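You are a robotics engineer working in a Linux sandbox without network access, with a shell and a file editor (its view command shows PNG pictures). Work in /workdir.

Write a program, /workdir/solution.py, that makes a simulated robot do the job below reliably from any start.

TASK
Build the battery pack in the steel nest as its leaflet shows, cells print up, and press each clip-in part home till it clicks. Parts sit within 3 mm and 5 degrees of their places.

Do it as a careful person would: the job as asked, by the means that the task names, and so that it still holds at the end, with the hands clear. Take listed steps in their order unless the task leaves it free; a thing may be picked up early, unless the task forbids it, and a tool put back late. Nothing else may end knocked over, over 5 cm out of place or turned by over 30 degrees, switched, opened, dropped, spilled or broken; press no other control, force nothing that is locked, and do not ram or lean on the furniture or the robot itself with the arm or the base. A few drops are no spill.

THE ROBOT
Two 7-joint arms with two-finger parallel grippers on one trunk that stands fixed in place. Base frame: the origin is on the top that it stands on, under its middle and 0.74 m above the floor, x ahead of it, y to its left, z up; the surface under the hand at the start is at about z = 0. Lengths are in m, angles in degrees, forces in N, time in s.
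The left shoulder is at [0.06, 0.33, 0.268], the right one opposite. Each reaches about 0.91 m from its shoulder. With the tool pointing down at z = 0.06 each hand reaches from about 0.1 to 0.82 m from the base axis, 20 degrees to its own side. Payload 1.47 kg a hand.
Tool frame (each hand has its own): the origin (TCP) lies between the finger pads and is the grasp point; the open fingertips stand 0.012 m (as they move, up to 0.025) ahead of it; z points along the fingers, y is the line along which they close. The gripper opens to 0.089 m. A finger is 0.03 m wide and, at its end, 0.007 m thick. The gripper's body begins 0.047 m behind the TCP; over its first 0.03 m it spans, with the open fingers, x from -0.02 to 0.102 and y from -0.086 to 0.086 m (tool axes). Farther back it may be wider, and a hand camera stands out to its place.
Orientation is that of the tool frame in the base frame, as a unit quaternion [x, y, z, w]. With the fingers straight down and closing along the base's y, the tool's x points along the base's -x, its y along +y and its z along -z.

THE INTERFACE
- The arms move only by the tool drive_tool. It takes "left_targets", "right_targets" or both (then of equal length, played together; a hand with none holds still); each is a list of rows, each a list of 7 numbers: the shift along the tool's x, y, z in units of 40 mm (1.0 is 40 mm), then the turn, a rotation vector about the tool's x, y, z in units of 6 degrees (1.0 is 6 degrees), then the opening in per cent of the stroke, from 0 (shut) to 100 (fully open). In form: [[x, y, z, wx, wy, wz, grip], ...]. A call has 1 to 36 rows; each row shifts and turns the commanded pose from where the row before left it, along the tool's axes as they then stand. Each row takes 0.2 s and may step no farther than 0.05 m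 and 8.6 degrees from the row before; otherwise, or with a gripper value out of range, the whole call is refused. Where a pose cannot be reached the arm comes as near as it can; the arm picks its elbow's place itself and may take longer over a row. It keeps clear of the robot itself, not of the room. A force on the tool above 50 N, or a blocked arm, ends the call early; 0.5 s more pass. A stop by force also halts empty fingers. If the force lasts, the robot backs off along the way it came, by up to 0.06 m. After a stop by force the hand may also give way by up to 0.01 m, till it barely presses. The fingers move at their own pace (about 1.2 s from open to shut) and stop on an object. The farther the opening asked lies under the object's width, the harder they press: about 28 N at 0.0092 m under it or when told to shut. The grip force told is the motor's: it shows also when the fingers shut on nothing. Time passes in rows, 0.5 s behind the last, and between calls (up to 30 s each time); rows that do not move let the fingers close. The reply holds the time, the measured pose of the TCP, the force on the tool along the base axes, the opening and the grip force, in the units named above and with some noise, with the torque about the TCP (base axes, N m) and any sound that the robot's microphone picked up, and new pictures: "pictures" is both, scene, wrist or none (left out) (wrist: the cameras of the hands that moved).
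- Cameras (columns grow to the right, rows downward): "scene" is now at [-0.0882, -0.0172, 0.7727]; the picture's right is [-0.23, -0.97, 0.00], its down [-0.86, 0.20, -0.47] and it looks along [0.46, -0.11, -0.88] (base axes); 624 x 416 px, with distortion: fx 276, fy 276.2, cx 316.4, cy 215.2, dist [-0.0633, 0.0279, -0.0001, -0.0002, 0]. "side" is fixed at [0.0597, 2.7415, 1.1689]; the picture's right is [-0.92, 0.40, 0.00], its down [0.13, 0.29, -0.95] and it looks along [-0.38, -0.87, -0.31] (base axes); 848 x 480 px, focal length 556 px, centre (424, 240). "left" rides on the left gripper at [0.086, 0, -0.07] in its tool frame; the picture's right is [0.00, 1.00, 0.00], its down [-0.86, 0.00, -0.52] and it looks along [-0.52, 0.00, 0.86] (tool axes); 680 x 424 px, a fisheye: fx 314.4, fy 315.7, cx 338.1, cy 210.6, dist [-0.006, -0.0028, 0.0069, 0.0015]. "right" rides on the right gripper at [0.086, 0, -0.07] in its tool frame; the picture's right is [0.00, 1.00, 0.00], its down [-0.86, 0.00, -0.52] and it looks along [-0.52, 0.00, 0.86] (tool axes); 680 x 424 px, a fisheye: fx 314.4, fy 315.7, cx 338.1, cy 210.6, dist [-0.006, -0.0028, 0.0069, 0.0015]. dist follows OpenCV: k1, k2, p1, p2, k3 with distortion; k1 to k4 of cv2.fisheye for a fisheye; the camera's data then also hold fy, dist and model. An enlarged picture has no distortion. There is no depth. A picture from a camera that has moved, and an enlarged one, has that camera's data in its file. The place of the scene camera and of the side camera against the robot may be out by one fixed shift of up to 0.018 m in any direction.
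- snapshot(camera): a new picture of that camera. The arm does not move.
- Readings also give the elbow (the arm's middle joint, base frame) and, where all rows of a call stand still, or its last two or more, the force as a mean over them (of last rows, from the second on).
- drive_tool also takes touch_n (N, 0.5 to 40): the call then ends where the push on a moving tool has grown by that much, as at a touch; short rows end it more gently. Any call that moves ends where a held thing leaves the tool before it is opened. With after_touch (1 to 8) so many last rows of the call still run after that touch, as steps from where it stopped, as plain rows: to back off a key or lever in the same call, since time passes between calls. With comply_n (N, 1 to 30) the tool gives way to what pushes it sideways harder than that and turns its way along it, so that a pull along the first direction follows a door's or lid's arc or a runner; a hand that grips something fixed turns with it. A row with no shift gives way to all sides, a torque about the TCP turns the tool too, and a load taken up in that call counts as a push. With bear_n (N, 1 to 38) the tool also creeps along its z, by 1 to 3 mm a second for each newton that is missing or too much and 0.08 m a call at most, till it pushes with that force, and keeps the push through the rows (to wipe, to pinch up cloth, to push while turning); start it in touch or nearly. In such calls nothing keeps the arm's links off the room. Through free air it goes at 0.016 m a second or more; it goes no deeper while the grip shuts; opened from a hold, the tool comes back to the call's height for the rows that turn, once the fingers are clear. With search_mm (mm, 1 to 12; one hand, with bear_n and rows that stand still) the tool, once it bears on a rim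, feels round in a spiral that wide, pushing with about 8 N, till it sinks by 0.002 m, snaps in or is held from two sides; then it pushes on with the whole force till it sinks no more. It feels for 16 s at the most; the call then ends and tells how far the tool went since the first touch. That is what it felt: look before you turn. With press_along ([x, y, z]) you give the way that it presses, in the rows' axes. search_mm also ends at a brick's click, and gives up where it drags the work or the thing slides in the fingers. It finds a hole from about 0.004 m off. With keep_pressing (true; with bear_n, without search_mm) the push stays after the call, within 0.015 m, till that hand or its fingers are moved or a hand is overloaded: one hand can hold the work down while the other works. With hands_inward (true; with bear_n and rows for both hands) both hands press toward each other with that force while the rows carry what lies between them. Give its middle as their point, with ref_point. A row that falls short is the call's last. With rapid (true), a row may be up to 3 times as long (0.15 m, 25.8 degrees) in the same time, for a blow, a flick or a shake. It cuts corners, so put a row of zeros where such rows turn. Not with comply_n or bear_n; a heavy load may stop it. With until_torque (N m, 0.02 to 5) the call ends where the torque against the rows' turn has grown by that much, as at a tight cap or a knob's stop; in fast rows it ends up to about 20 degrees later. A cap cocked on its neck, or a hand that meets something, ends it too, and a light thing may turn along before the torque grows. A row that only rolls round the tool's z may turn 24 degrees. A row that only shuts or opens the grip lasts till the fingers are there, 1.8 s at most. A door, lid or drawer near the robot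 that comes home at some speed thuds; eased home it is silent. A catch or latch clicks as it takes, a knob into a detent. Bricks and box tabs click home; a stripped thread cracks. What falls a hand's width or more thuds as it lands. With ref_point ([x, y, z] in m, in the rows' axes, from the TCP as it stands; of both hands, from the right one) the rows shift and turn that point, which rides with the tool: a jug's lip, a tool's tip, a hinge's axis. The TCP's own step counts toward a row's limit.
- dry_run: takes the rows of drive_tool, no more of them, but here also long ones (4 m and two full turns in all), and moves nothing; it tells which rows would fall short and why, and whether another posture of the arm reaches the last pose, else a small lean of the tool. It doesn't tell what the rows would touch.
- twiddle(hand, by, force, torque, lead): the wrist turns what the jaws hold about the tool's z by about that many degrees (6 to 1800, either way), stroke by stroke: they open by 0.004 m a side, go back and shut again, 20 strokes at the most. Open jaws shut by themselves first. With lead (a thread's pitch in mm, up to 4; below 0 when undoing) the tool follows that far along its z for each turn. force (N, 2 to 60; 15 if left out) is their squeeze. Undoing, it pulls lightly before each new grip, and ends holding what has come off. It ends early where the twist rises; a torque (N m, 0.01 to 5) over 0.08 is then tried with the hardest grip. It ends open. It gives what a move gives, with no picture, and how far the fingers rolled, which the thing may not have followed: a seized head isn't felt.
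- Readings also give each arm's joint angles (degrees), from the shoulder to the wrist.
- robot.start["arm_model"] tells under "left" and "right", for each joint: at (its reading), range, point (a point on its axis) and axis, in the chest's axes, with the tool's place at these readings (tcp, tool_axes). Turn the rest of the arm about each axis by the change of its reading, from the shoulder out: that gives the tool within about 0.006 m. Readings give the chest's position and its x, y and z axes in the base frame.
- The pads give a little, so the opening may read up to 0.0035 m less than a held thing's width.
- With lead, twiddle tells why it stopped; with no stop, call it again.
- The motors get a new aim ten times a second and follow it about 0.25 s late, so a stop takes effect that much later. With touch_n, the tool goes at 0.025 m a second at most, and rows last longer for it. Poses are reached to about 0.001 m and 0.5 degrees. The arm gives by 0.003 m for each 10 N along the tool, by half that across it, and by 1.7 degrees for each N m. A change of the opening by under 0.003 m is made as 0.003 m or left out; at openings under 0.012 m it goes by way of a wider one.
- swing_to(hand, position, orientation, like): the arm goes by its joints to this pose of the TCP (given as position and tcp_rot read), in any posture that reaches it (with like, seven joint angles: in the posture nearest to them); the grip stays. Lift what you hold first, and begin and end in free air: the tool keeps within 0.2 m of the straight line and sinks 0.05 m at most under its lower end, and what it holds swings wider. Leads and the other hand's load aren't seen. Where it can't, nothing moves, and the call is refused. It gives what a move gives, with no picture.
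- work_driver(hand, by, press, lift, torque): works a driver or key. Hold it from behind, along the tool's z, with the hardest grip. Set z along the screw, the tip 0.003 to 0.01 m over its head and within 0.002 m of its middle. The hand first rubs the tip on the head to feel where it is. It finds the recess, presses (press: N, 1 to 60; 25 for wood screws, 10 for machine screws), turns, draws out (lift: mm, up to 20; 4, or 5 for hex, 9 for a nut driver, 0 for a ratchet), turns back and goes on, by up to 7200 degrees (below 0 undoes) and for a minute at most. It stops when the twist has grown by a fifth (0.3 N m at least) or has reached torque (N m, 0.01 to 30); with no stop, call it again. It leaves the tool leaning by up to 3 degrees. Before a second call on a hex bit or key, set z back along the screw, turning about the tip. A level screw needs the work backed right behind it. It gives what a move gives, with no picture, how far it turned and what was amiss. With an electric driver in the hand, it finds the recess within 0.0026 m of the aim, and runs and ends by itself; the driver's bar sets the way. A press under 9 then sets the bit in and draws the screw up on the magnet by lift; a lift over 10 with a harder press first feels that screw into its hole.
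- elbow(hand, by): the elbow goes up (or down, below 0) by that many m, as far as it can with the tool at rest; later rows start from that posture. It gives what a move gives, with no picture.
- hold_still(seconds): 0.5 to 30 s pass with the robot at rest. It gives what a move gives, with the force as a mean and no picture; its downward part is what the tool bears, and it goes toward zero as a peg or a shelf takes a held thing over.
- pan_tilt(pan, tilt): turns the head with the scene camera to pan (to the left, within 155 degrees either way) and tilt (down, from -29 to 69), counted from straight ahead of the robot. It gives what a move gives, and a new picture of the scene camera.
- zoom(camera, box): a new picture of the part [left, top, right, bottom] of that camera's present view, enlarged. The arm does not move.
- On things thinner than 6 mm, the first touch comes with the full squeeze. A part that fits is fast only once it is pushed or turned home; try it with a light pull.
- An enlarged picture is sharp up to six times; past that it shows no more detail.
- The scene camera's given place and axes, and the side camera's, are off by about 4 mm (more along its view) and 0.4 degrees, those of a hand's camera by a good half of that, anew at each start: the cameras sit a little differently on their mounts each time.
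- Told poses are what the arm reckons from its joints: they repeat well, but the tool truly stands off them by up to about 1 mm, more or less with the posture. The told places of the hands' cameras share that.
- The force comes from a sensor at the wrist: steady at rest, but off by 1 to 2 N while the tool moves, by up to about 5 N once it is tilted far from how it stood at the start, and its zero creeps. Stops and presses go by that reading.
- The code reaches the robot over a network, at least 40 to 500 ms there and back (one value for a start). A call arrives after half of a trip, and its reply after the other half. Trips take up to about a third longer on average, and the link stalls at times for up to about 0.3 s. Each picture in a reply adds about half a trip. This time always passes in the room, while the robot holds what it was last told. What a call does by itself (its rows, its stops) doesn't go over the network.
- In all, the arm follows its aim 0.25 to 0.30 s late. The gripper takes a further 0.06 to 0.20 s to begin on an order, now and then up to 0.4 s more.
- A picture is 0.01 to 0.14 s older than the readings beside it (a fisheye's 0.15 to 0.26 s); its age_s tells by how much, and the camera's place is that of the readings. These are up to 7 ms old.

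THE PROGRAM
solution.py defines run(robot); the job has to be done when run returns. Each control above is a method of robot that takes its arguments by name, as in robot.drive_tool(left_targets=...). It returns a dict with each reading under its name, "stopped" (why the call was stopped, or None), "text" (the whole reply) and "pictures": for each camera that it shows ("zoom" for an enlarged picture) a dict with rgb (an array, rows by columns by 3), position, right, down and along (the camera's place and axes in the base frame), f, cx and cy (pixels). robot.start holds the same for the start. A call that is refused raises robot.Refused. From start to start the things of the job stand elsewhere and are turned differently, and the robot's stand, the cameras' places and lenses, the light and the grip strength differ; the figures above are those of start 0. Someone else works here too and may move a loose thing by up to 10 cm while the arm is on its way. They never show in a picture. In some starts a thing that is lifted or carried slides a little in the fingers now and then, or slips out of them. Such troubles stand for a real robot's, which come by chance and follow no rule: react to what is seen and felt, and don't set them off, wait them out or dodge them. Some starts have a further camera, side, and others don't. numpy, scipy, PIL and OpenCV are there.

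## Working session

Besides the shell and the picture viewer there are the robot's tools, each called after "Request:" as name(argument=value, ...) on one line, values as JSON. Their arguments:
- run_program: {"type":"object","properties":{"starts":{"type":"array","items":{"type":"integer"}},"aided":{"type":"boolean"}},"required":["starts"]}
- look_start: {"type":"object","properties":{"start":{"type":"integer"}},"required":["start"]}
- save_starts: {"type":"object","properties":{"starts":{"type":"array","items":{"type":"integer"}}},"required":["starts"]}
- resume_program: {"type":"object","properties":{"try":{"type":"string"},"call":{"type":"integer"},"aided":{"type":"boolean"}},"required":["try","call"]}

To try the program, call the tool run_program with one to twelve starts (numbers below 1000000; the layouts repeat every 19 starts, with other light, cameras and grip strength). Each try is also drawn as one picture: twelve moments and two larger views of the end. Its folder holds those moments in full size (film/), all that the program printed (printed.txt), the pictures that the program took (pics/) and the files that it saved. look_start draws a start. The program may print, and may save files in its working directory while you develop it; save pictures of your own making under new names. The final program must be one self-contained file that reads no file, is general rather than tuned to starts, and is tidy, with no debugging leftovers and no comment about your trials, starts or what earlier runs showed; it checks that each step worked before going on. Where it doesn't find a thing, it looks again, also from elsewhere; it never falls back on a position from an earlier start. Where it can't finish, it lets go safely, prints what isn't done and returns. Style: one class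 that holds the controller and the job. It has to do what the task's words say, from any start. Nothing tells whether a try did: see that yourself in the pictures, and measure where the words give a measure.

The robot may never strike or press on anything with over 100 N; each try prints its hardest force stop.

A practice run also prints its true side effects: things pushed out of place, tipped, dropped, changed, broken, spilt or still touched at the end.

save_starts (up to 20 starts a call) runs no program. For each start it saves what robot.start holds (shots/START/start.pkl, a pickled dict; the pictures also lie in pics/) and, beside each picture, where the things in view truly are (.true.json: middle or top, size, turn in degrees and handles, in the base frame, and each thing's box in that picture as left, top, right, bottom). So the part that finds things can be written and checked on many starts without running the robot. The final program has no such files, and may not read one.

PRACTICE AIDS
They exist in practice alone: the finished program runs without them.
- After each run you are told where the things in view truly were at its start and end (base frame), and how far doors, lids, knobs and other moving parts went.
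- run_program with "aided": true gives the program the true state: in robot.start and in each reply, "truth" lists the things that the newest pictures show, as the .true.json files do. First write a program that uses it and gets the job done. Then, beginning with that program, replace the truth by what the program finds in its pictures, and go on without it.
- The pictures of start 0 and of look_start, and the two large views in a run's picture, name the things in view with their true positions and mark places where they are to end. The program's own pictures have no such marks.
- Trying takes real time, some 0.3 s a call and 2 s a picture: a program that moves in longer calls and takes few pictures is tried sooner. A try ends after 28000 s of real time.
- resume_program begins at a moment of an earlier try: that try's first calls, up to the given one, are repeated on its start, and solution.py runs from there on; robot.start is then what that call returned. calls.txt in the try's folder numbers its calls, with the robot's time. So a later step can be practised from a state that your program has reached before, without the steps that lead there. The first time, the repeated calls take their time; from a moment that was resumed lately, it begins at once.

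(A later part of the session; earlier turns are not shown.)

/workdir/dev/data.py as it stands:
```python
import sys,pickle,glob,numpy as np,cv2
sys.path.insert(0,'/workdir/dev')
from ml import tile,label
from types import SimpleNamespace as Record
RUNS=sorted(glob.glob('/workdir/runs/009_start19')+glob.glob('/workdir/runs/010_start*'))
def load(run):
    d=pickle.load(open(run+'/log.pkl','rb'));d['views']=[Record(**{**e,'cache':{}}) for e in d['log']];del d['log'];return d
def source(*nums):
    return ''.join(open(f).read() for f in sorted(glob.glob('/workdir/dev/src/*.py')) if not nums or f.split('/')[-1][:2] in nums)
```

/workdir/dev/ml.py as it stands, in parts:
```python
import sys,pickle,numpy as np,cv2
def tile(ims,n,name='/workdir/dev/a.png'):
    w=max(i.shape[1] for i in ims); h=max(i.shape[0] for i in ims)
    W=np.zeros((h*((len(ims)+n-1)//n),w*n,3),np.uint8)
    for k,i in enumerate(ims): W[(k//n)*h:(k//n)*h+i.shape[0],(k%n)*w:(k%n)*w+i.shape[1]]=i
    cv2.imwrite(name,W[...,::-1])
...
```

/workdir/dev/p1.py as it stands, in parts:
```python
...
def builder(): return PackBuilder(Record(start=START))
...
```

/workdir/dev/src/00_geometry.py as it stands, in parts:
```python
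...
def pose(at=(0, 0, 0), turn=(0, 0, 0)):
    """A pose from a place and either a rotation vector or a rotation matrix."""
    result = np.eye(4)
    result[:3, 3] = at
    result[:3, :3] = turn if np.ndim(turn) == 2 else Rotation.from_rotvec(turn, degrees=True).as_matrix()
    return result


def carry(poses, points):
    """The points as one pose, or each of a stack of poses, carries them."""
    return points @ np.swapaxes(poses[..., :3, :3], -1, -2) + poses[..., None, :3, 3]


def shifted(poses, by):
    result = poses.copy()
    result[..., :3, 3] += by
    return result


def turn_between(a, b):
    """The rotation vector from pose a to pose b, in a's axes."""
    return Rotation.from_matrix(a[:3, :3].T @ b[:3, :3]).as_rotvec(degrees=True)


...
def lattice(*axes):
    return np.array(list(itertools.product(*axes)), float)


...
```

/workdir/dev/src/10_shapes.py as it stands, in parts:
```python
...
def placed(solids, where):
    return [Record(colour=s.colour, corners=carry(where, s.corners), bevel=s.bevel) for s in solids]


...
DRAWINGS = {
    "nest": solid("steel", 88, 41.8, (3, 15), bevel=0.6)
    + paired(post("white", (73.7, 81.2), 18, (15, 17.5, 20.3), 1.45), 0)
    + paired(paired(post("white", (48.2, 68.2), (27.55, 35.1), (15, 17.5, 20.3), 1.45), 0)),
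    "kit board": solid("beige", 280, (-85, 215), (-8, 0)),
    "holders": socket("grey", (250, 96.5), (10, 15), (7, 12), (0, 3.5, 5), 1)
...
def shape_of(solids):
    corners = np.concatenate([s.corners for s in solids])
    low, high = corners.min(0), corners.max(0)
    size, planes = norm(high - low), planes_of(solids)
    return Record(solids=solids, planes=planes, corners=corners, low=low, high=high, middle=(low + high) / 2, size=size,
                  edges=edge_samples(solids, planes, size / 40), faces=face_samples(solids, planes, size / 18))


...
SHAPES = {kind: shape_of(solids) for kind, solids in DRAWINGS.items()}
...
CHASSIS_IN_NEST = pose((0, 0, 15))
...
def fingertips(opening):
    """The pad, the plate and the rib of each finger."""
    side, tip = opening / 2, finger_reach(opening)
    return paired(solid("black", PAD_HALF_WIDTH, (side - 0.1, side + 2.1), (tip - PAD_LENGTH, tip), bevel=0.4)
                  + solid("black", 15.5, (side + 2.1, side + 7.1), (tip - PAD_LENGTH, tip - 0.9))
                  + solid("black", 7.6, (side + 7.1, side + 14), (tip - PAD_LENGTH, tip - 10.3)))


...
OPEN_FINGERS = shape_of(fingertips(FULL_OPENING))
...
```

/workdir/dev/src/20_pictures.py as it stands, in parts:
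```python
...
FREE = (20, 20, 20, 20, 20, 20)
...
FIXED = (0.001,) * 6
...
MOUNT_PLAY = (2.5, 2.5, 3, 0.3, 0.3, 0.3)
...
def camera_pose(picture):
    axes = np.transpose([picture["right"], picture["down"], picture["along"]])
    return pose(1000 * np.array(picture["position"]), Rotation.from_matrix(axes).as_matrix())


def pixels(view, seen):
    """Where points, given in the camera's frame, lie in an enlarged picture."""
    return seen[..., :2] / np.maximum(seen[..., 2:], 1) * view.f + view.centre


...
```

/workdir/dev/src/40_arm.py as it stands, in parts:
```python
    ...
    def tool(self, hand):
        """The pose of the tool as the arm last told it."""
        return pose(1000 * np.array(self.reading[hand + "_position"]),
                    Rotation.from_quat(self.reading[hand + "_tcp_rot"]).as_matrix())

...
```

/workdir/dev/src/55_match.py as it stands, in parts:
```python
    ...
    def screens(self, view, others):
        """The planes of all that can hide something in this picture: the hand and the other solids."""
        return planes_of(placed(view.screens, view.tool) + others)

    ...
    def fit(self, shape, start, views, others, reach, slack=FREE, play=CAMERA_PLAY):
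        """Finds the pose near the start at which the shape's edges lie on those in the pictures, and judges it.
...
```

```bash
cd /workdir/runs/012_start21; wc log.txt; head -c 14000 log.txt
```

```text
  208  2044 13099 log.txt
find_kit() @0 t0
  park(left) -> True
  fit calibrate o001 e0.76 c0.98 ev0.55 st1 [ 402.1 -229.4  278.8]r[  0. 180.   0.] d[0. 0. 0.]
  fit find_kit o002 e0.87 c0.85 ev1.01 st1 [270.8 -79.    7.9]r[  0.   0. -90.] d[-6.2  1.  -0.1]
  fit find_kit o003 e0.85 c1.00 ev1.40 st7 [ 1.  -0.  -0.3]r[ 0. -0. -0.] d[-0.  -1.  -0.3]
<find_kit -> True
survey([chassis,protection board,cell,spacer pad,cell,tab bridge,terminal block,fuse,cover,terminal cap]) @20 t32
  spot(protection board) -> True [160.4 178.9   6.3]r[ 1.3  1.1 -0.2]
  spot(cell) -> False [  83.9 -156.8    0.5]r[ -4.9  -1.  174.9]
  spot(spacer pad) -> True [  0.5 183.4  -0.7]r[  0.3   1.7 -80.1]
  spot(cell) -> False [  78.5 -154.2   22.1]r[ 11.4   4.5 173.9]
  spot(fuse) -> True [ 27.6 -74.8   2.4]r[-56.4  71.8  59.5]
  spot(cover) -> True [-184.9  183.1    1.3]r[ 2.9  0.8 -0.4]
  spot(terminal cap) -> True [253.4 172.5   2.4]r[-24.6  -8.2 177.8]
  spot(chassis) -> True [-272.3  -32.1    3.1]r[   0.3    0.2 -151.6]
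  spot(terminal block) -> False [243.2 227.    7. ]r[ 55.   78.6 -47.2]
  spot(tab bridge) -> False [257.2 -24.3   7.7]r[117.4  -8.2 134.7]
<survey -> [cell,cell,terminal block,tab bridge]
locate(cell) @44 t97
  identify o004 e0.62 c0.89 ev0.27 st5 [  83.4 -157.3   -7.8]r[ -8.9   1.1 175.6] mk1.0
  identify o005 e0.60 c0.92 ev0.26 st1 [  83.5 -157.4   -9.3]r[ -2.5   1.6 177. ] mk1.0
  identify o006 e0.72 c0.93 ev0.39 st1 [  83.3 -158.3   -9.4]r[ -1.2   1.4 175.6] mk1.0
  examine(cell) -> True [  83.3 -158.3   -9.4]r[ -1.2   1.4 175.6]
<locate -> True [  83.3 -158.3   -9.4]r[ -1.2   1.4 175.6]
locate(cell) @61 t157
  identify o007 e0.91 c0.91 ev0.87 st9 [  82.7 -158.7   -8.2]r[  0.3  -0.2 174.6] mk1.0
  examine(cell) -> True [  82.8 -158.7   -8.4]r[ -0.    0.  174.6]
<locate -> True [  82.8 -158.7   -8.4]r[ -0.    0.  174.6]
locate(terminal block) @69 t172
  identify o008 e0.83 c0.87 ev1.11 st6 [242.  226.1   6. ]r[ 87.3 -55.6  87.2] mk-0.0
  identify o009 e0.83 c0.89 ev1.06 st10 [241.8 225.3   6. ]r[ 87.4 -55.7  87.1] mk1.0
  examine(terminal block) -> True [241.8 225.3   6. ]r[ 87.2 -55.6  87.2]
<locate -> True [241.8 225.3   6. ]r[ 87.2 -55.6  87.2]
locate(tab bridge) @82 t204
  identify o010 e0.84 c1.00 ev0.96 st6 [280.1 -23.7   5.2]r[ -3.8 -90.7  -3.4] mk1.0
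  examine(tab bridge) -> True [280.1 -23.7   5.1]r[ -3.6 -89.9  -3.6]
<locate -> True [280.1 -23.7   5.1]r[ -3.6 -89.9  -3.6]
install(chassis) @90 t220
  locate(chassis) @90 t220
    identify o011 e0.82 c0.87 ev1.72 st11 [-271.7  -29.9   -0.2]r[   0.2   -0.  -151.4] mk-0.0
    examine(chassis) -> True [-271.7  -29.9    0. ]r[  -0.    -0.  -151.4]
  <locate -> True [-271.7  -29.9    0. ]r[  -0.    -0.  -151.4]
  best_plan(chassis) -> right final=True cost0.9 w53.9 lean0/0 tip[0.  0.  2.8]
  pick(chassis) @98 t239
    fit pick o012 e0.77 c0.91 ev1.40 st1 [-271.1  -30.3   -0.3]r[   0.4   -0.  -151.4] d[-0.3 -0.6 -0.3]
    #105 drive {'touch_n': 3.0} p[240.8 190.2  34.7] F[-0.1 -0.2 -0.2] gap60.8 g0  
    feel(right) -> -0.73
    #106 drive {'touch_n': 2.5} p[240.3 190.7  31.6] F[ 0.  -0.4  0.2] gap60.8 g0  
    feel(right) -> 0.31
  <pick -> True
  measure_load() @109 t263
    fit tried o013 e0.78 c0.94 ev1.38 st10 [-272.3  -29.7   42.6]r[   0.6   -0.3 -151.4] d[ 0.6  0.9 -0.4]
  <measure_load -> True [-0.5 -0.9 24.2]r[  -0.1 -179.8    0.1]
  bring(.) @111 t266
    sight(right) @111 t266
      fit sight o014 e0.76 c0.98 ev0.45 st0 [-0.7  0.6 14.6]r[-0. -0.  0.] d[ 0.6  0.7 -0.4]
    <sight -> [271.4 -79.3  22.6]r[ -0.  -0. -90.]
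    measure_load() @116 t287
      fit tried o015 e0.62 c0.99 ev0.92 st8 [-1.2  0.4 31.3]r[-0.6  0.6 -0.8] d[0.4 1.  1.5]
    <measure_load -> True [ 0.6 -0.5 22.5]r[   0.8 -179.    -1. ]
    insert(right) @118 t291
      #121 drive {'touch_n': 4.0} p[271.9 -79.1  51.6] F[-2.   0.2  0.2] gap54.1 g16 stopped in row 11 (right hand): the force on the tool changed by as mu 
      feel(right) -> 8.18
      #124 drive {'touch_n': 4.0} p[271.9 -81.1  51.3] F[ 0.1 -0.7 -1.1] gap54.1 g16 stopped in row 5 (right hand): the force on the tool changed by as muc 
      feel(right) -> 7.66
      #127 drive {'touch_n': 4.0} p[273.2 -79.2  52. ] F[ 0.4 -0.1  0.2] gap54.1 g16 stopped in row 5 (right hand): the force on the tool changed by as muc 
      feel(right) -> 8.67
      #130 drive {'touch_n': 4.0} p[270.9 -78.3  50.4] F[-0.1 -0.4 -0.4] gap54.1 g16 stopped in row 6 (right hand): the force on the tool changed by as muc 
      feel(right) -> 6.93
      #133 drive {'touch_n': 4.0} p[270.5 -78.6  49.2] F[-0.2  0.   0.1] gap54.1 g16 stopped in row 6 (right hand): the force on the tool changed by as muc 
      feel(right) -> 5.85
      #136 drive {'touch_n': 4.0} p[271.4 -81.7  50.8] F[-0.1 -0.6  0.5] gap54.1 g16 stopped in row 5 (right hand): the force on the tool changed by as muc 
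      feel(right) -> 7.51
      #139 drive {'touch_n': 4.0} p[274.3 -79.7  52.1] F[ 0.  -1.  -0.1] gap54.1 g16 stopped in row 3 (right hand): the force on the tool changed by as muc 
      feel(right) -> 8.69
      #142 drive {'touch_n': 4.0} p[271.3 -78.   50.6] F[-0.2 -0.6 -0.3] gap54.1 g16 stopped in row 6 (right hand): the force on the tool changed by as muc 
      feel(right) -> 7.07
      #145 drive {'touch_n': 4.0} p[270.3 -79.   49.8] F[0.  0.7 0.6] gap54.1 g16 stopped in row 5 (right hand): the force on the tool changed by as muc 
      feel(right) -> 6.50
    <insert -> False
  <bring -> False
  bring(.) @147 t353
    insert(right) @149 t358
      #152 drive {'touch_n': 4.0} p[270.3 110.1  32.7] F[-0.2 -0.4 -0.1] gap54.1 g16 stopped in row 23 (right hand): the force on the tool changed by as mu 
      feel(right) -> 3.77
    <insert -> True
  <bring -> True
  locate(chassis) @154 t373
    identify o016 e0.80 c0.86 ev1.65 st15 [-189.5    3.3   -0.3]r[ 0.   0.1 54.6] mk-0.0
    examine(chassis) -> True [-189.4    3.3    0. ]r[ 0.   0.  54.6]
  <locate -> True [-189.4    3.3    0. ]r[ 0.   0.  54.6]
  best_plan(chassis) -> right final=True cost0.4 w53.9 lean0/0 tip[0.  0.  2.8]
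  pick(chassis) @163 t388
    fit pick o017 e0.77 c1.00 ev1.44 st0 [-189.1    2.8   -0.5]r[-0.   0.1 54.6] d[-0.4 -0.4 -0.5]
    #170 drive {'touch_n': 3.0} p[273.8 108.9  35.1] F[-0.1 -0.3 -0.2] gap60.8 g0  
    feel(right) -> -0.17
    #171 drive {'touch_n': 2.5} p[273.7 108.4  31.2] F[-0.3 -0.3 -0.2] gap60.8 g0  
    feel(right) -> -0.07
  <pick -> True
  measure_load() @174 t413
    fit tried o018 e0.75 c0.98 ev1.32 st9 [-190.     3.    42.8]r[-0.1  0.1 54.7] d[0.4 0.8 0.1]
  <measure_load -> True [ 0.2  0.9 23.7]r[ -0.1 179.9  -0.1]
  bring(.) @176 t416
    sight(right) @176 t416
      fit sight o019 e0.73 c0.98 ev0.44 st0 [-0.6  0.3 14.4]r[-0.   0.  -0.1] d[ 0.3  0.6 -0.6]
    <sight -> [271.1 -79.4  22.4]r[  0.    0.  -90.1]
    measure_load() @180 t424
      fit tried o020 e0.78 c1.00 ev1.39 st3 [-1.2  0.6 29.8]r[ 0.1  0.2 -0.1] d[ 0.4  1.4 -0. ]
    <measure_load -> True [ 1.6  1.3 23.7]r[ -0.1 179.9  -0.1]
    insert(right) @182 t427
      #185 drive {'touch_n': 4.0} p[270.3 -80.6  46.3] F[-0.2 -0.7  1.4] gap54.1 g16 stopped in row 15 (right hand): the force on the tool changed by as mu 
      feel(right) -> 2.40
    <insert -> True
  <bring -> True
  inspect(chassis) @187 t439
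    fit inspect o021 e0.85 c1.00 ev1.17 st1 [-0. -0. -0.]r[-0. -0.  0.] d[-0.  0. -0.]
    fit inspect o022 e0.82 c1.00 ev1.67 st0 [-0.5  0.3 15.6]r[-0.  -0.  -0.1] d[0.3 0.5 0.6]
    fit inspect o023 e0.82 c1.00 ev1.67 st1 [-0.5  0.3 15.6]r[-0.  -0.  -0.1] d[ 0.3  0.5 -1.4]
    fit inspect o024 e0.82 c1.00 ev1.67 st3 [-0.5  0.3 15.6]r[-0.  -0.  -0.1] d[ 0.3  0.5 -3.4]
    fit inspect o025 e0.82 c1.00 ev1.67 st10 [-0.5  0.3 15.6]r[-0.  -0.  -0.1] d[ 0.3  0.5 -6.4]
  <inspect -> [-0.5  0.3  0.6]r[-0.  -0.  -0.1]
<install -> True
install(protection board) @196 t451
  locate(protection board) @196 t451
    identify o026 e0.91 c0.71 ev2.49 st5 [160.  178.1   7.4]r[ 0.  -0.3  0. ] mk-0.0
    examine(protection board) -> True [160.  178.1   6.7]r[ 0. -0.  0.]
  <locate -> True [160.  178.1   6.7]r[ 0. -0.  0.]
  best_plan(protection board) -> right final=True cost1.3 w27.6 lean0/0 tip[-2.  0.  2.]
  pick(protection board) @204 t468
    fit pick o027 e0.91 c0.85 ev2.37 st1 [160.9 177.4   7.2]r[ 0.  -0.1 -0. ] d[-0.6 -0.9  0.6]
    #211 drive {'touch_n': 3.0} p[ 448.  -238.7   45.2] F[-0.2 -0.4 -0.2] gap33.9 g0  
    feel(right) -> 0.16
    #212 drive {'touch_n': 2.5} p[ 448.5 -238.3   42. ] F[-0.3 -0.1  0.2] gap33.9 g0 stopped in row 7 (right hand): the force on the tool changed by as muc 
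    feel(right) -> 1.08
  <pick -> False
  locate(protection board) @216 t493
    identify o028 e0.92 c0.83 ev2.56 st7 [160.2 179.4   7.6]r[ 0.1 -0.3 -0.1] mk-0.0
    examine(protection board) -> True [160.2 179.4   6.6]r[-0.   0.  -0.1]
  <locate -> True [160.2 179.4   6.6]r[-0.   0.  -0.1]
  best_plan(protection board) -> right final=True cost1.3 w27.6 lean0/0 tip[-2.  0.  2.]
  pick(protection board) @225 t509
    fit pick o029 e0.89 c0.88 ev2.05 st1 [158.8 179.1   7.6]r[-0.  -0.  -0.2] d[-0.2  1.3  1. ]
    #232 drive {'touch_n': 3.0} p[ 449.6 -236.8   45.1] F[-0.2 -0.4 -0.1] gap34.9 g0  
    feel(right) -> -0.25
    #233 drive {'touch_n': 2.5} p[ 450.1 -236.9   42.1] F[ 0.2 -0.5  0.4] gap34.9 g0 stopped in row 7 (right hand): the force on the tool changed by as muc 
    feel(right) -> 0.80
  <pick -> False
  locate(protection board) @237 t535
    identify o030 e0.89 c0.71 ev2.35 st2 [159.3 180.9   7.5]r[ 0.  -0.1 -0.1] mk-0.0
    examine(protection board) -> True [159.3 180.9   6.6]r[ 0.   0.  -0.1]
  <locate -> True [159.3 180.9   6.6]r[ 0.   0.  -0.1]
  best_plan(protection board) -> right final=True cost4.3 w27.6 lean0/0 tip[-2.  0.  2.]
  pick(protection board) @246 t550
    fit pick o031 e0.91 c0.87 ev2.37 st1 [160.4 180.5   7.5]r[ 0.  -0.1 -0.2] d[-0.4 -1.1  0.9]
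    #253 drive {'touch_n': 3.0} p[ 451.1 -238.3   44.5] F[-0.3 -0.4 -0.5] gap34.9 g0  
    feel(right) -> -0.84
    #254 drive {'touch_n': 2.5} p[ 451.5 -238.4   42.1] F[-0.4 -0.6  0.4] gap35.2 g0 stopped in row 7 (right hand): the force on the tool changed by as muc 
    feel(right) -> 4.09
  <pick -> True
  measure_load() @257 t575
    fit tried o032 e0.88 c0.77 ev1.71 st19 [160.4 181.7  37.5]r[-0.2 -0.6  0. ] d[ 1.1  0.3 -2. ]
  <measure_load -> True [ 1.7 -1.1 27.8]r[180.   -0.3  -0.7]
  bring(.) @259 t578
    sight(right) @259 t578
      fit sight o033 e0.80 c1.00 ev0.68 st1 [ 0.6  0.9 14.4]r[-0.  -0.  -0.1] d[ 0.6 -1.2 -1.2]
    <sight -> [271.6 -80.6  22.4]r[ -0.1   0.  -90.1]
    measure_load() @263 t586
      fit tried o034 e0.83 c0.76 ev1.59 st1 [47.5  0.5 55.6]r[-0.1  0.   0.1] d[ 0.2 -0.2 -0. ]
    <measure_load -> True [ 1.8 -1.4 27.8]r[179.9  -0.6  -0.5]
    insert(right) @265 t589
      #268 drive {'touch_n': 4.0} p[ 270.4 -126.4   64. ] F[-0.1 -0.1  0. ] gap27.5 g18 stopped in row 25 (right hand): the force on the tool changed by as mu 
      feel(right) -> 4.08
    <insert -> True
  <bring -> True
  inspect(protection board) @270 t605
    fit inspect o035 e0.84 c0.98 ev0.77 st1 [ 0.  0. -0.]r[-0. -0. -0.] d[ 0. -0. -0.]
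    fit inspect o036 e0.88 c0.87 ev2.30 st0 [47.6  0.3 27.7]r[ 0.1 -0.2 -0.3] d[ 0.  -0.1  0.9]
    fit inspect o037 e0.88 c0.87 ev2.31 st0 [47.6  0.3 27.7]r[ 0.1 -0.2 -0.3] d[ 0.  -0.1 -1.1]
    fit inspect o038 e0.88 c0.87 ev2.30 st2 [47.6  0.3 27.7]r[ 0.1 -0.2 -0.3] d[ 0.  -0.1 -3.1]
    fit inspect o039 e0.88 c0.87 ev2.30 st9 [47.6  0.3 27.7]r[ 0.1 -0.2 -0.3] d[ 0.  -0.1 -6.1]
  <inspect -> [0.1 0.  0.9]r[ 0.1 -0.1 -0.2]
  press(protection board) @279 t619
    sight(right) @280 t621
      fit sight o040 e0.77 c0.86 ev1.46 st1 [-0.5  1.7 14.2]r[ 0.  -0.1 -0. ] d[ 1.3 -0.  -1.4]
    <sight -> [272.4 -79.5  22.2]r[ -0.1  -0.1 -90. ]
    #286 drive {'touch_n': 3.0} p[ 272.6 -126.5   65.4] F[ 0.3 -0.4  0.6] gap32.0 g0 stopped in row 17 (right hand): the force on the tool changed by as mu 
    feel(right) -> 9.27
    #287 drive {'bear_n': 15} p[ 273.  -126.6   63.8] F[-3.6 -3.3 13.4] gap32.3 g2  
    #288 drive {'bear_n': 25} p[ 273.2 -127.7   63.5] F[-8.3 -7.8 26.6] gap30.1 g5  
    #289 drive {'bear_n': 38} p[ 273.3 -128.6   62.7] F[-11.3 -12.3  37.6] gap32.0 g10  
    push(right) -> False
  <press -> False
  inspect(protection board) @290 t654
    fit inspect o041 e0.84 c1.00 ev0.73 st2 [ 0.  0. -0.]r[ 0. -0.  0.] d[ 0. -0. -0.]
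    fit inspect o042 e0.85 c0.79 ev2.28 st0 [47.3  0.3 27.8]r[ 0.  -0.  -1.3] d[0.1 0.1 1. ]
    fit inspect o043 e0.85 c0.79 ev2.28 st0 [47.3  0.3 27.8]r[ 0.  -0.  -1.3] d[ 0.1  0.1 -1. ]
    fit inspect o044 e0.85 c0.79 ev2.27 st2 [47.3  0.3 27.8]r[ 0.  -0.  -1.3] d[ 0.1  0.1 -3. ]
    fit inspect o045 e0.85 c0.79 ev2.27 st9 [47.3  0.3 27.8]r[ 0.  -0.  -1.3] d[ 0.1  0.1 -6. ]
  <inspect -> [-0.1  0.1  1. ]r[ 0.   0.  -1.2]
<install -> True
install(cell) @299 t668
  locate(cell) @299 t668
    identify o046 e0.91 c0.71 ev0.90 st11 [  83.4 -158.3   -8. ]r[ -0.2   0.  174.7] mk1.0
    examine(cell) -> True [  83.4 -158.3   -8.1]r[  0.   -0.  174.7]
  <locate -> True [  83.4 -158.3   -8.1]r[  0.   -0.  174.7]
  best_plan(cell) -> None
<install -> False
park(right) -> True
```

```bash
cd /workdir/runs/012_start21; cat > /workdir/dev/mj.py <<'EOF'
import sys,glob,cv2,numpy as np
# mj.py run n1 n2 ... -> dev/a.png
run=glob.glob(f'/workdir/runs/{sys.argv[1]}*')[0];rows=[[]];W=1500
for n in sys.argv[2:]:
    f=glob.glob(f'{run}/o{int(n):03d}_*')[0];im=cv2.imread(f);cv2.putText(im,f.split('/')[-1][:-4],(3,14),0,0.5,(0,0,255),1)
    im=np.pad(im,((0,400-im.shape[0]),(0,2),(0,0)))[:,:W]
    if sum(i.shape[1] for i in rows[-1])+im.shape[1]>W: rows.append([])
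    rows[-1].append(im)
rows=[np.hstack(r) for r in rows];w=max(r.shape[1] for r in rows)
cv2.imwrite('/workdir/dev/a.png',np.vstack([np.pad(r,((0,0),(0,w-r.shape[1]),(0,0))) for r in rows]))
EOF
python /workdir/dev/mj.py 012 13 14 15 32 33 40; grep -n -i -E "sound|click" calls.txt | head -5; sed -n 121,123p calls.txt | cut -c1-400
```

```text
121 253.8 s drive_tool
122 254.8 s drive_tool
123 255.8 s drive_tool
```

View /workdir/dev/a.png

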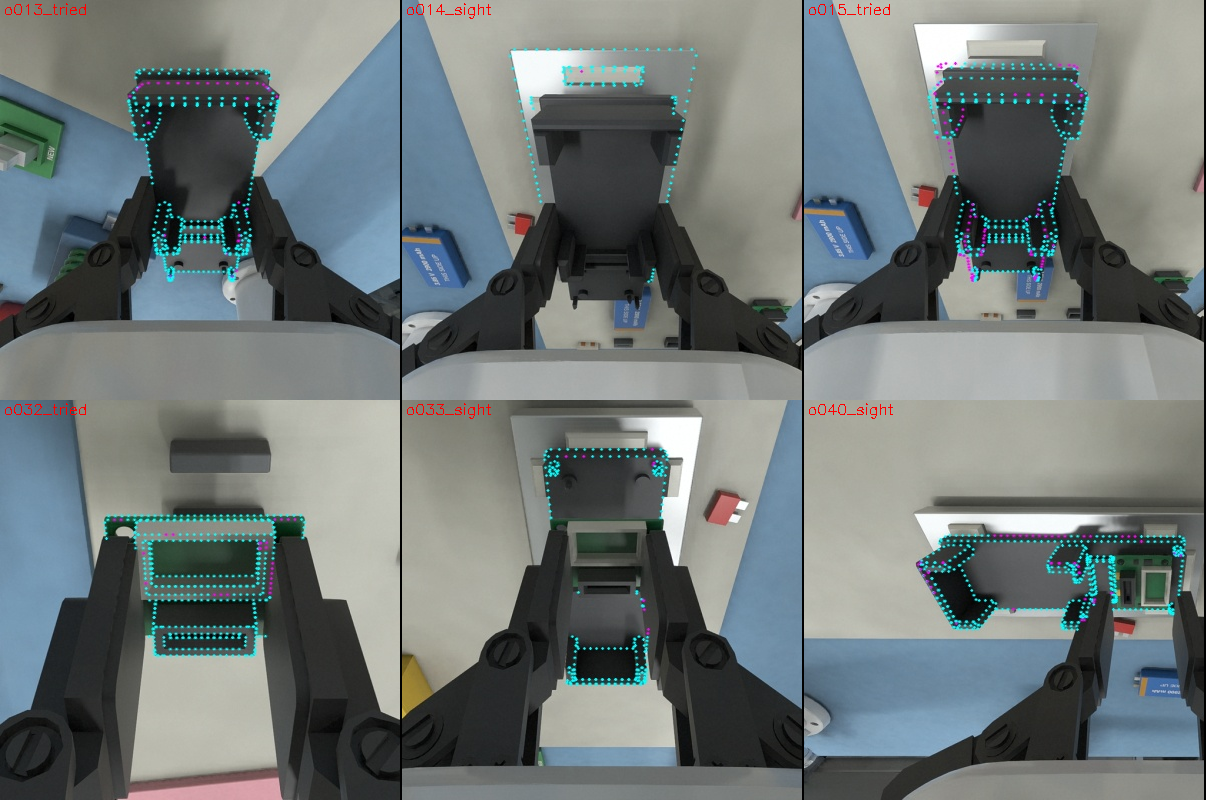

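```bash
cd /workdir/dev; cat > p16.py <<'EOF'
from p1 import *
b=builder();R='/workdir/runs/012_start21/'
def view(n): return pickle.load(open(R+f'v{n:04d}.pkl','rb'))[1]
tr=pickle.load(open(R+'truth.pkl','rb'))
for n,kind,T0,name in ((111,'chassis',pose((0,0,24),180*Y),'pack chassis'),(118,'chassis',pose((0,0,24),180*Y),'pack chassis'),(176,'chassis',pose((0,0,24),180*Y),'pack chassis'),(182,'chassis',pose((0,0,24),180*Y),'pack chassis'),(259,'protection board',pose((2,0,27),180*X),'protection board'),(265,'protection board',pose((2,0,27),180*X),'protection board')):
    v=view(n);sh=SHAPES[kind];out=[]
    for dx,dy in lattice((-1.5,0,1.5),(-1.5,0,1.5)):
        m=b.fit(sh,v.tool@shifted(T0,[dx,dy,0]),[v],[],2,(2,2,2,1,3,1),FIXED);L=inv(v.tool)@m.pose
        out.append((round(m.edges,2),*L[:3,3].round(1).tolist(),*turn_between(T0,L).round(1).tolist()))
    out=sorted(set(out),reverse=True)
    print(n,[list(map(float,o)) for o in (out[0],out[len(out)//2],out[-1])])
    gap=2*(v.screens[0].corners[0,1]+0.1);F=shape_of(fingertips(gap));w=Record(**vars(v));w.screens=v.screens[6:]
    L=v.tool@shifted(T0,np.array(out[0][1:4])-T0[:3,3])
    m=b.fit(F,v.tool,[w],placed(DRAWINGS[kind],L),2,(2,2,2,.5,.5,.5),FIXED);print('   fingers',round(gap,1),round(m.edges,2),(inv(v.tool)@m.pose)[:3,3],turn_between(v.tool,m.pose))
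    t=[t for k,t in tr[name] if k==n]
    if t: print('   truth',carry(inv(v.tool),1000*np.array([t[0]['centre']]))[0],t[0]['yaw'],t[0]['tilt'])
EOF
python p16.py
```

```text
111 [[0.78, -0.5, -1.0, 24.2, 0.1, 0.2, 0.0], [0.75, -0.3, -1.0, 24.1, 0.1, -0.0, 0.0], [0.75, -0.3, -1.0, 24.1, 0.1, -0.1, 0.0]]
   fingers 54.1 0.73 [ 1.05 -1.04  1.11] [-0.02 -0.05 -0.05]
   truth [-1.97  0.6   8.8 ] 119.0 0
118 [[0.77, -1.3, 1.3, 24.3, 0.1, 0.1, 0.0], [0.76, -1.3, 1.3, 24.3, 0.1, 0.1, 0.0], [0.75, -1.1, 1.4, 24.2, 0.2, -0.1, 0.0]]
   fingers 54.1 0.79 [0.19 1.28 1.27] [-0.09 -0.06 -0.  ]
   truth [-1.85  0.31  9.01] -90.0 0
176 [[0.76, 0.2, 1.0, 23.7, 0.0, -0.1, -0.0], [0.75, 0.2, 1.0, 23.7, 0.1, -0.1, -0.0], [0.75, 0.2, 1.0, 23.7, 0.0, -0.1, -0.0]]
   fingers 54.1 0.78 [-1.16  0.93  1.14] [-0.07 -0.   -0.  ]
   truth [0.81 0.51 8.5 ] -35.0 0
182 [[0.78, 1.6, 1.3, 23.7, 0.1, -0.1, -0.1], [0.73, 0.9, 1.2, 24.3, 0.2, -0.5, 0.1], [0.73, 0.9, 1.2, 24.3, 0.2, -0.5, 0.1]]
   fingers 54.1 0.78 [0.39 1.25 0.88] [ 0.02 -0.07  0.03]
   truth [ 1.45 -0.1   8.51] -90.0 0
259 [[0.88, 1.6, -1.2, 27.9, -0.0, -0.3, 0.2], [0.88, 1.6, -1.2, 27.9, -0.0, -0.4, 0.2], [0.88, 1.6, -1.2, 27.8, -0.0, -0.4, 0.2]]
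   fingers 27.5 0.82 [-0.19 -1.22  1.9 ] [-0.07  0.31  0.14]
   truth [ 1.34  0.33 22.3 ] -90.0 0
265 [[0.83, 1.9, -1.4, 27.8, -0.1, -0.3, 0.4], [0.83, 1.9, -1.4, 27.8, -0.1, -0.4, 0.4], [0.83, 1.8, -1.4, 27.8, -0.1, -0.3, 0.4]]
   fingers 27.5 0.8 [ 0.12 -1.47  1.76] [-0.07  0.22 -0.01]
   truth [ 1.33 -0.11 22.39] -90.0 0
```

```bash
cd /workdir/runs/012_start21; ls pics | head -5; for n in 111 118; do ls pics/*${n}*; done; cat pics/111_zoom.json; echo; cat pics/118_zoom.json; echo; cd /workdir/dev; cat > p17.py <<'EOF'
from p1 import *
R='/workdir/runs/012_start21/'
def view(n): return pickle.load(open(R+f'v{n:04d}.pkl','rb'))[1]
for f in sorted(glob.glob(R+'v*.pkl'))[::3]:
    n,v=pickle.load(open(f,'rb'));L=inv(v.tool)@v.camera
    print(n,L[:3,3],L[:3,0].round(4)*1000,L[:3,2]*1000,v.f,v.centre,v.rgb.shape)
EOF
python p17.py
```

```text
000_left.json
000_left.png
000_right.json
000_right.png
000_scene.json


4 [ 84.5   0.  -69.1] [   2.  1000.     1.3] [-517.49   -0.04  855.69] 430.2 [339.9 194.1] (680, 680, 3)
16 [ 87.47   0.64 -67.93] [   0.5 1000.     0.4] [-515.38   -0.09  856.96] 713.2 [340.9 575.8] (680, 680, 3)
28 [ 86.46   0.35 -67.18] [   1.7 1000.     0.3] [-515.01    0.62  857.18] 680.7 [338.4 578.7] (680, 680, 3)
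40 [ 85.79  -1.62 -67.56] [   1.2 1000.     2.5] [-514.83   -1.5   857.29] 677.4 [336.2 583. ] (680, 680, 3)
53 [ 86.48  -0.79 -66.8 ] [   1.8 1000.     1. ] [-514.16    0.08  857.69] 853.2 [344.7 562.1] (680, 680, 3)
65 [ 86.56   0.41 -67.47] [   0.6 1000.     0.7] [-515.74   -0.3   856.74] 857.0 [340.1 562. ] (680, 680, 3)
78 [ 87.81  -1.54 -66.87] [   1.3 1000.    -0.5] [-514.8     1.06  857.31] 1484.9 [338.4 494.6] (680, 680, 3)
90 [ 87.64  -2.25 -67.26] [   1.8 1000.     0.9] [-513.31    0.14  858.2 ] 1570.7 [339.7 478.3] (680, 680, 3)
103 [ 87.33  -1.97 -67.57] [   2.9 1000.     2.6] [-512.96   -0.75  858.41] 469.9 [342.4 290.2] (680, 680, 3)
118 [ 86.85   0.2  -66.89] [   2.3 1000.     0.3] [-515.06    0.92  857.15] 344.5 [345.9 250.4] (680, 680, 3)
168 [ 85.65  -0.32 -67.08] [   0.7 1000.     1.9] [-515.37   -1.29  856.97] 469.3 [338.9 290.1] (680, 680, 3)
182 [ 87.13   0.34 -67.12] [   1.8 1000.     1.5] [-516.42   -0.36  856.34] 342.1 [333.3 251.9] (680, 680, 3)
200 [ 87.83   0.18 -67.28] [   0.4 1000.     0.6] [-515.21   -0.36  857.07] 1270.5 [336.  506.8] (680, 680, 3)
221 [ 86.65  -2.01 -67.04] [   1.7 1000.     2.3] [-513.64   -1.1   858.  ] 1273.7 [334.5 515.4] (680, 680, 3)
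242 [ 87.19   0.6  -66.93] [   2.1 1000.     1.2] [-516.73    0.08  856.15] 1270.5 [338.8 515.6] (680, 680, 3)
259 [ 86.93  -2.   -67.07] [   0.1 1000.     1.1] [-514.     -0.9   857.79] 962.7 [340.  114.6] (680, 680, 3)
275 [ 87.39  -2.38 -67.33] [   1.9 1000.     0.2] [-514.1     0.76  857.73] 1029.1 [336.8 540. ] (680, 680, 3)
295 [ 88.6   -1.63 -67.09] [   0.6 1000.     0.6] [-515.64   -0.23  856.8 ] 1031.9 [337.3 540.8] (680, 680, 3)
308 [ 85.77  -1.99 -67.93] [  -0.1 1000.     4. ] [-514.99   -3.5   857.19] 853.6 [342.2 563. ] (680, 680, 3)ls: cannot access 'pics/*111*': No such file or directory
ls: cannot access 'pics/*118*': No such file or directory
cat: pics/111_zoom.json: No such file or directory
cat: pics/118_zoom.json: No such file or directory
```

```bash
cd /workdir/runs/012_start21; ls pics | sed -n 6,14p; cat $(ls pics/*.json | sed -n 12p); echo; grep -n "def \|zoom\|hold" /workdir/dev/t_collect.py | head -30; cd /workdir/dev; cat > p17.py <<'EOF'
from p1 import *
d=load(RUNS[2])
print(vars(d['views'][0]).keys())
for v in d['views'][::3]:
    L=inv(v.tool)@v.told
    print(L[:3,3],L[:3,2]*1000,v.tool[:3,3],Rotation.from_matrix(v.tool[:3,:3]).as_rotvec(degrees=True))
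R='/workdir/runs/012_start21/'
for f in sorted(glob.glob(R+'v*.pkl'))[1::4]:
    n,v=pickle.load(open(f,'rb'));L=inv(v.tool)@v.camera
    print(n,L[:3,3],v.tool[:3,:3]@(L[:3,3]-[86.9,-0.7,-67.2]),v.tool[:3,3],Rotation.from_matrix(v.tool[:3,:3]).as_rotvec(degrees=True))
EOF
python p17.py
```

```text
000_scene.png
000_side.json
000_side.png
005_zoom.json
005_zoom.png
010_zoom.json
010_zoom.png
014_zoom.json
014_zoom.png
{"position": [0.4129, -0.0786, 0.4284], "right": [0.7122, -0.702, 0.0028], "down": [-0.6767, -0.6854, 0.269], "along": [-0.1869, -0.1935, -0.9632], "f": 680.7, "cx": 340.1, "cy": 580.4, "age_s": 0.223}
1:def run(robot):
5:    def note(r):
11:        def __getattr__(s,n):
12:            def f(**k):
14:                if n=='zoom': note(r)
19:    def add(tag,v):
30:        def dis(c):
42:            def dis(c):
dict_keys(['hand', 'rgb', 'f', 'centre', 'told', 'tool', 'opening', 'cache', 'tag', 'target'])
[ 84.5    0.17 -69.1 ] [-517.49   -1.05  855.69] [ 365.7  -150.19  471.86] [  -0.24 -165.69   -0.21]
[ 84.5    0.17 -69.1 ] [-517.49   -1.05  855.69] [196.05 115.14 339.32] [ -63.2  -153.16   -8.84]
[ 84.5    0.17 -69.1 ] [-517.49   -1.05  855.69] [ 367.32 -364.04  339.37] [-159.84  -66.34  -22.09]
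[ 84.5    0.17 -69.1 ] [-517.49   -1.05  855.69] [ 306.44 -109.85  144.35] [-105.79 -133.79   13.2 ]
[ 84.5    0.17 -69.1 ] [-517.49   -1.05  855.69] [ 271.1  -132.24  203.21] [-118.94  118.74   16.67]
[ 84.5    0.17 -69.1 ] [-517.49   -1.05  855.69] [225.06 131.84 164.91] [ 16.61 164.02  32.92]
[ 84.5    0.17 -69.1 ] [-517.49   -1.05  855.69] [180.14 -80.81  97.07] [-57.14 161.73 -35.3 ]
[ 84.5    0.17 -69.1 ] [-517.49   -1.05  855.69] [459.03 -77.83 115.61] [168.89  45.45 -20.35]
[ 84.5    0.17 -69.1 ] [-517.49   -1.05  855.69] [ 303.3  -246.01  120.24] [-148.92   85.9    19.33]
[ 84.5    0.17 -69.1 ] [-517.49   -1.05  855.69] [ 487.37 -339.91  109.63] [-152.38   87.82   10.48]
[ 84.5    0.17 -69.1 ] [-517.49   -1.05  855.69] [ 411.36 -352.91  101.56] [-143.62   67.95  -16.2 ]
8 [ 85.62  -0.95 -67.53] [ 1.32 -0.25  0.01] [ 364.6 -199.8  472.4] [  -0.17 -166.22   -0.17]
24 [ 85.91  -0.36 -67.23] [ 0.92 -0.45 -0.24] [195.6 115.5 339.5] [ -63.78 -152.76   -8.51]
40 [ 85.79  -1.62 -67.56] [1.47 0.17 0.05] [ 196.1 -275.   338. ] [  63.24 -152.84    8.84]
57 [ 88.84  -0.75 -67.99] [ 2.06  0.05 -0.33] [ 147.8 -159.8  117. ] [-173.25   -0.     48.4 ]
74 [ 87.68   0.15 -67.42] [1.14 0.27 0.1 ] [ 487.4 -321.1  108.7] [152.16  88.16 -11.28]
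90 [ 87.64  -2.25 -67.26] [ 1.3   0.97 -0.55] [ 230.6 -284.7   88.5] [137.26 -26.67  20.53]
111 [ 87.6   -2.03 -67.15] [ 1.5   0.02 -0.05] [240.5 191.6  74.8] [154.45 -91.77   0.  ]
163 [ 88.27  -0.49 -67.57] [1.44 0.   0.01] [283.4  50.8 167.6] [-156.07  -15.93   17.54]
182 [ 87.13   0.34 -67.12] [ 1.04  0.23 -0.08] [270.1 -80.5  61.5] [-127.12 -127.12   -0.36]
204 [ 88.48  -0.82 -67.05] [ 1.54 -0.38 -0.13] [ 429.3 -274.8  111.7] [-154.35   27.38   -3.68]
230 [ 87.04   0.53 -67.21] [1.23 0.14 0.01] [ 449.5 -238.    70.5] [-127.29 -127.11    0.18]
259 [ 86.93  -2.   -67.07] [ 1.3  -0.03 -0.14] [ 451.4 -238.6   73.3] [ 126.94 -127.3    -0.  ]
279 [ 88.67  -0.98 -66.94] [ 1.6   0.71 -0.48] [259.9 -70.8 173.3] [154.04  26.68  -0.32]
303 [ 88.11  -0.07 -67.15] [ 1.12  0.68 -0.36] [ 114.8 -157.2  112.8] [148.28  85.27 -19.85]
```

```bash
cd /workdir/dev; grep -n "told" base0.py core0.py t_collect.py old55.py | head -8; cat > p17.py <<'EOF'
from p1 import *
import json
R='/workdir/runs/012_start21/'
V=[pickle.load(open(f,'rb')) for f in sorted(glob.glob(R+'v*.pkl'))]
J=[json.load(open(f)) for f in sorted(glob.glob(R+'pics/*_zoom.json'))]
print(len(V),len(J))
A=np.vstack([np.c_[v.tool[:3,:3],np.eye(3)] for n,v in V]);y=np.concatenate([1000*np.array(j['position'])-v.tool[:3,3] for (n,v),j in zip(V,J)])
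s=np.linalg.lstsq(A,y,rcond=None)[0];print(s,(y-A@s).reshape(-1,3).std(0),np.abs(y-A@s).max())
print(np.std([turn_between(inv(V[0][1].tool)@camera_pose(J[0]),inv(v.tool)@camera_pose(j)) for (n,v),j in zip(V,J)],axis=0))
b=builder();v=V[0][1];w=Record(**vars(v));w.screens=v.screens[6:]
m=b.fit(OPEN_FINGERS,v.tool,[w],[],5,FIXED,MOUNT_PLAY);mount=inv(v.tool)@m.views[0].camera;print(mount[:3,3],m.edges)
nest=pose((270,-80,8),-90*Z)
for (n,v) in V:
    if n in (12,16,20,116,180,191,195,274,278,294,298):
        out=[]
        for cam in (v.camera,v.tool@mount):
            w=Record(**vars(v));w.camera=cam
            m=b.fit(SHAPES['nest'],nest,[w],placed(DRAWINGS['chassis'],nest@CHASSIS_IN_NEST) if n>185 else [],5,(20,20,2,.03,.03,20),FIXED);out.append(f'{m.edges:.2f} {m.pose[:3,3]-nest[:3,3]}')
        print(n,*out)
EOF
python p17.py
```

```text
t_collect.py:34:        v=b.look_at(h,tgt,100,(200,270)[k%2],dis);add('nest',v);prev.append(v.told)
t_collect.py:47:            if v: prev.append(v.told)
55 55
[ 85.68   0.03 -70.45   1.27  -0.01  -1.33] [0.18 0.17 0.15] 0.44426106343678384
[0.07 0.06 0.05]
[ 85.83  -0.96 -67.1 ] 0.7595205644095934
12 0.79 [ 0.33  0.34 -1.37] 0.79 [-0.1  -0.48 -1.43]
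16 0.89 [ 1.86  0.35 -1.23] 0.88 [-0.76  0.33 -1.07]
20 0.85 [ 0.05 -0.71 -1.37] 0.85 [ 0.42  0.   -1.03]
116 0.55 [ 1.39  0.67 -0.43] 0.56 [ 0.09 -0.51 -0.25]
180 0.52 [ 1.09  0.63 -1.05] 0.52 [-0.24 -0.54 -1.07]
```

```bash
cd /workdir/dev; cat > p18.py <<'EOF'
from p1 import *
R='/workdir/runs/012_start21/'
def view(n): return pickle.load(open(R+f'v{n:04d}.pkl','rb'))[1]
b=builder();v=view(4);w=Record(**vars(v));w.screens=v.screens[6:]
m=b.fit(OPEN_FINGERS,v.tool,[w],[],5,FIXED,MOUNT_PLAY);mount=inv(v.tool)@m.views[0].camera
pack=pose((270.3,-79.5,23),-90*Z);ims=[]
for n in (191,195,274,278):
    v=view(n);v.camera=v.tool@mount
    m=b.fit(SHAPES['chassis'],pack,[v],[],4,FREE,FIXED);T=m.pose
    c=pixels(v,carry(inv(v.camera)@T,np.array([[48,0,12.]])))[0];h=v.f*36/norm(v.camera[:3,3]-carry(T,np.array([[48,0,12.]]))[0]);sc=350/h
    im=cv2.warpAffine((255*(v.rgb/255.)**0.6).astype(np.uint8),np.array([[sc,0,350-sc*c[0]],[0,sc,350-sc*c[1]]]),(700,700),flags=cv2.INTER_CUBIC)
    for x,y in lattice((35,61),(-16.5,16.5)):
        for z in (7.75,11.2,18):
            q=(pixels(v,carry(inv(v.camera)@T,np.array([[x,y,z]])))[0]-c)*sc+350;cv2.circle(im,tuple(np.int32(q)),2,(255,0,255),-1)
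    ims.append(im)
cv2.imwrite('a.png',np.vstack([np.hstack(ims[:2]),np.hstack(ims[2:])])[...,::-1])
EOF
python p18.py
```

```text
Traceback (most recent call last):
  File "/workdir/dev/p18.py", line 8, in <module>
    v=view(n);v.camera=v.tool@mount
  File "/workdir/dev/p18.py", line 3, in view
    def view(n): return pickle.load(open(R+f'v{n:04d}.pkl','rb'))[1]
                                    ~~~~^^^^^^^^^^^^^^^^^^^^^^^^
FileNotFoundError: [Errno 2] No such file or directory: '/workdir/runs/012_start21/v0191.pkl'
```

View /workdir/dev/a.png

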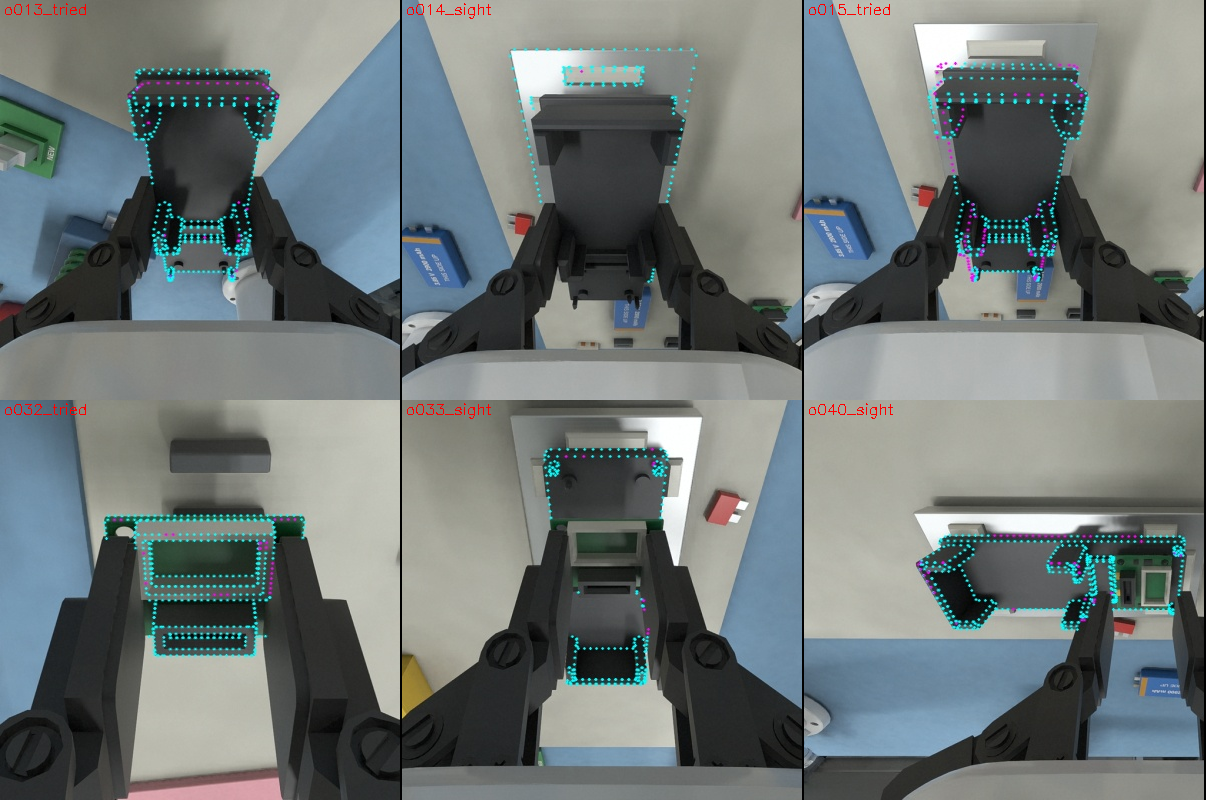

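```bash
cd /workdir/dev; ls ../runs/012_start21/v0{18,19,27,29}*; sed -i 's/(191,195,274,278)/(192,196,275,279)/' p18.py; python p18.py
```

```text
../runs/012_start21/v0180.pkl
../runs/012_start21/v0182.pkl
../runs/012_start21/v0192.pkl
../runs/012_start21/v0196.pkl
../runs/012_start21/v0275.pkl
../runs/012_start21/v0279.pkl
../runs/012_start21/v0295.pkl
../runs/012_start21/v0299.pkl
```

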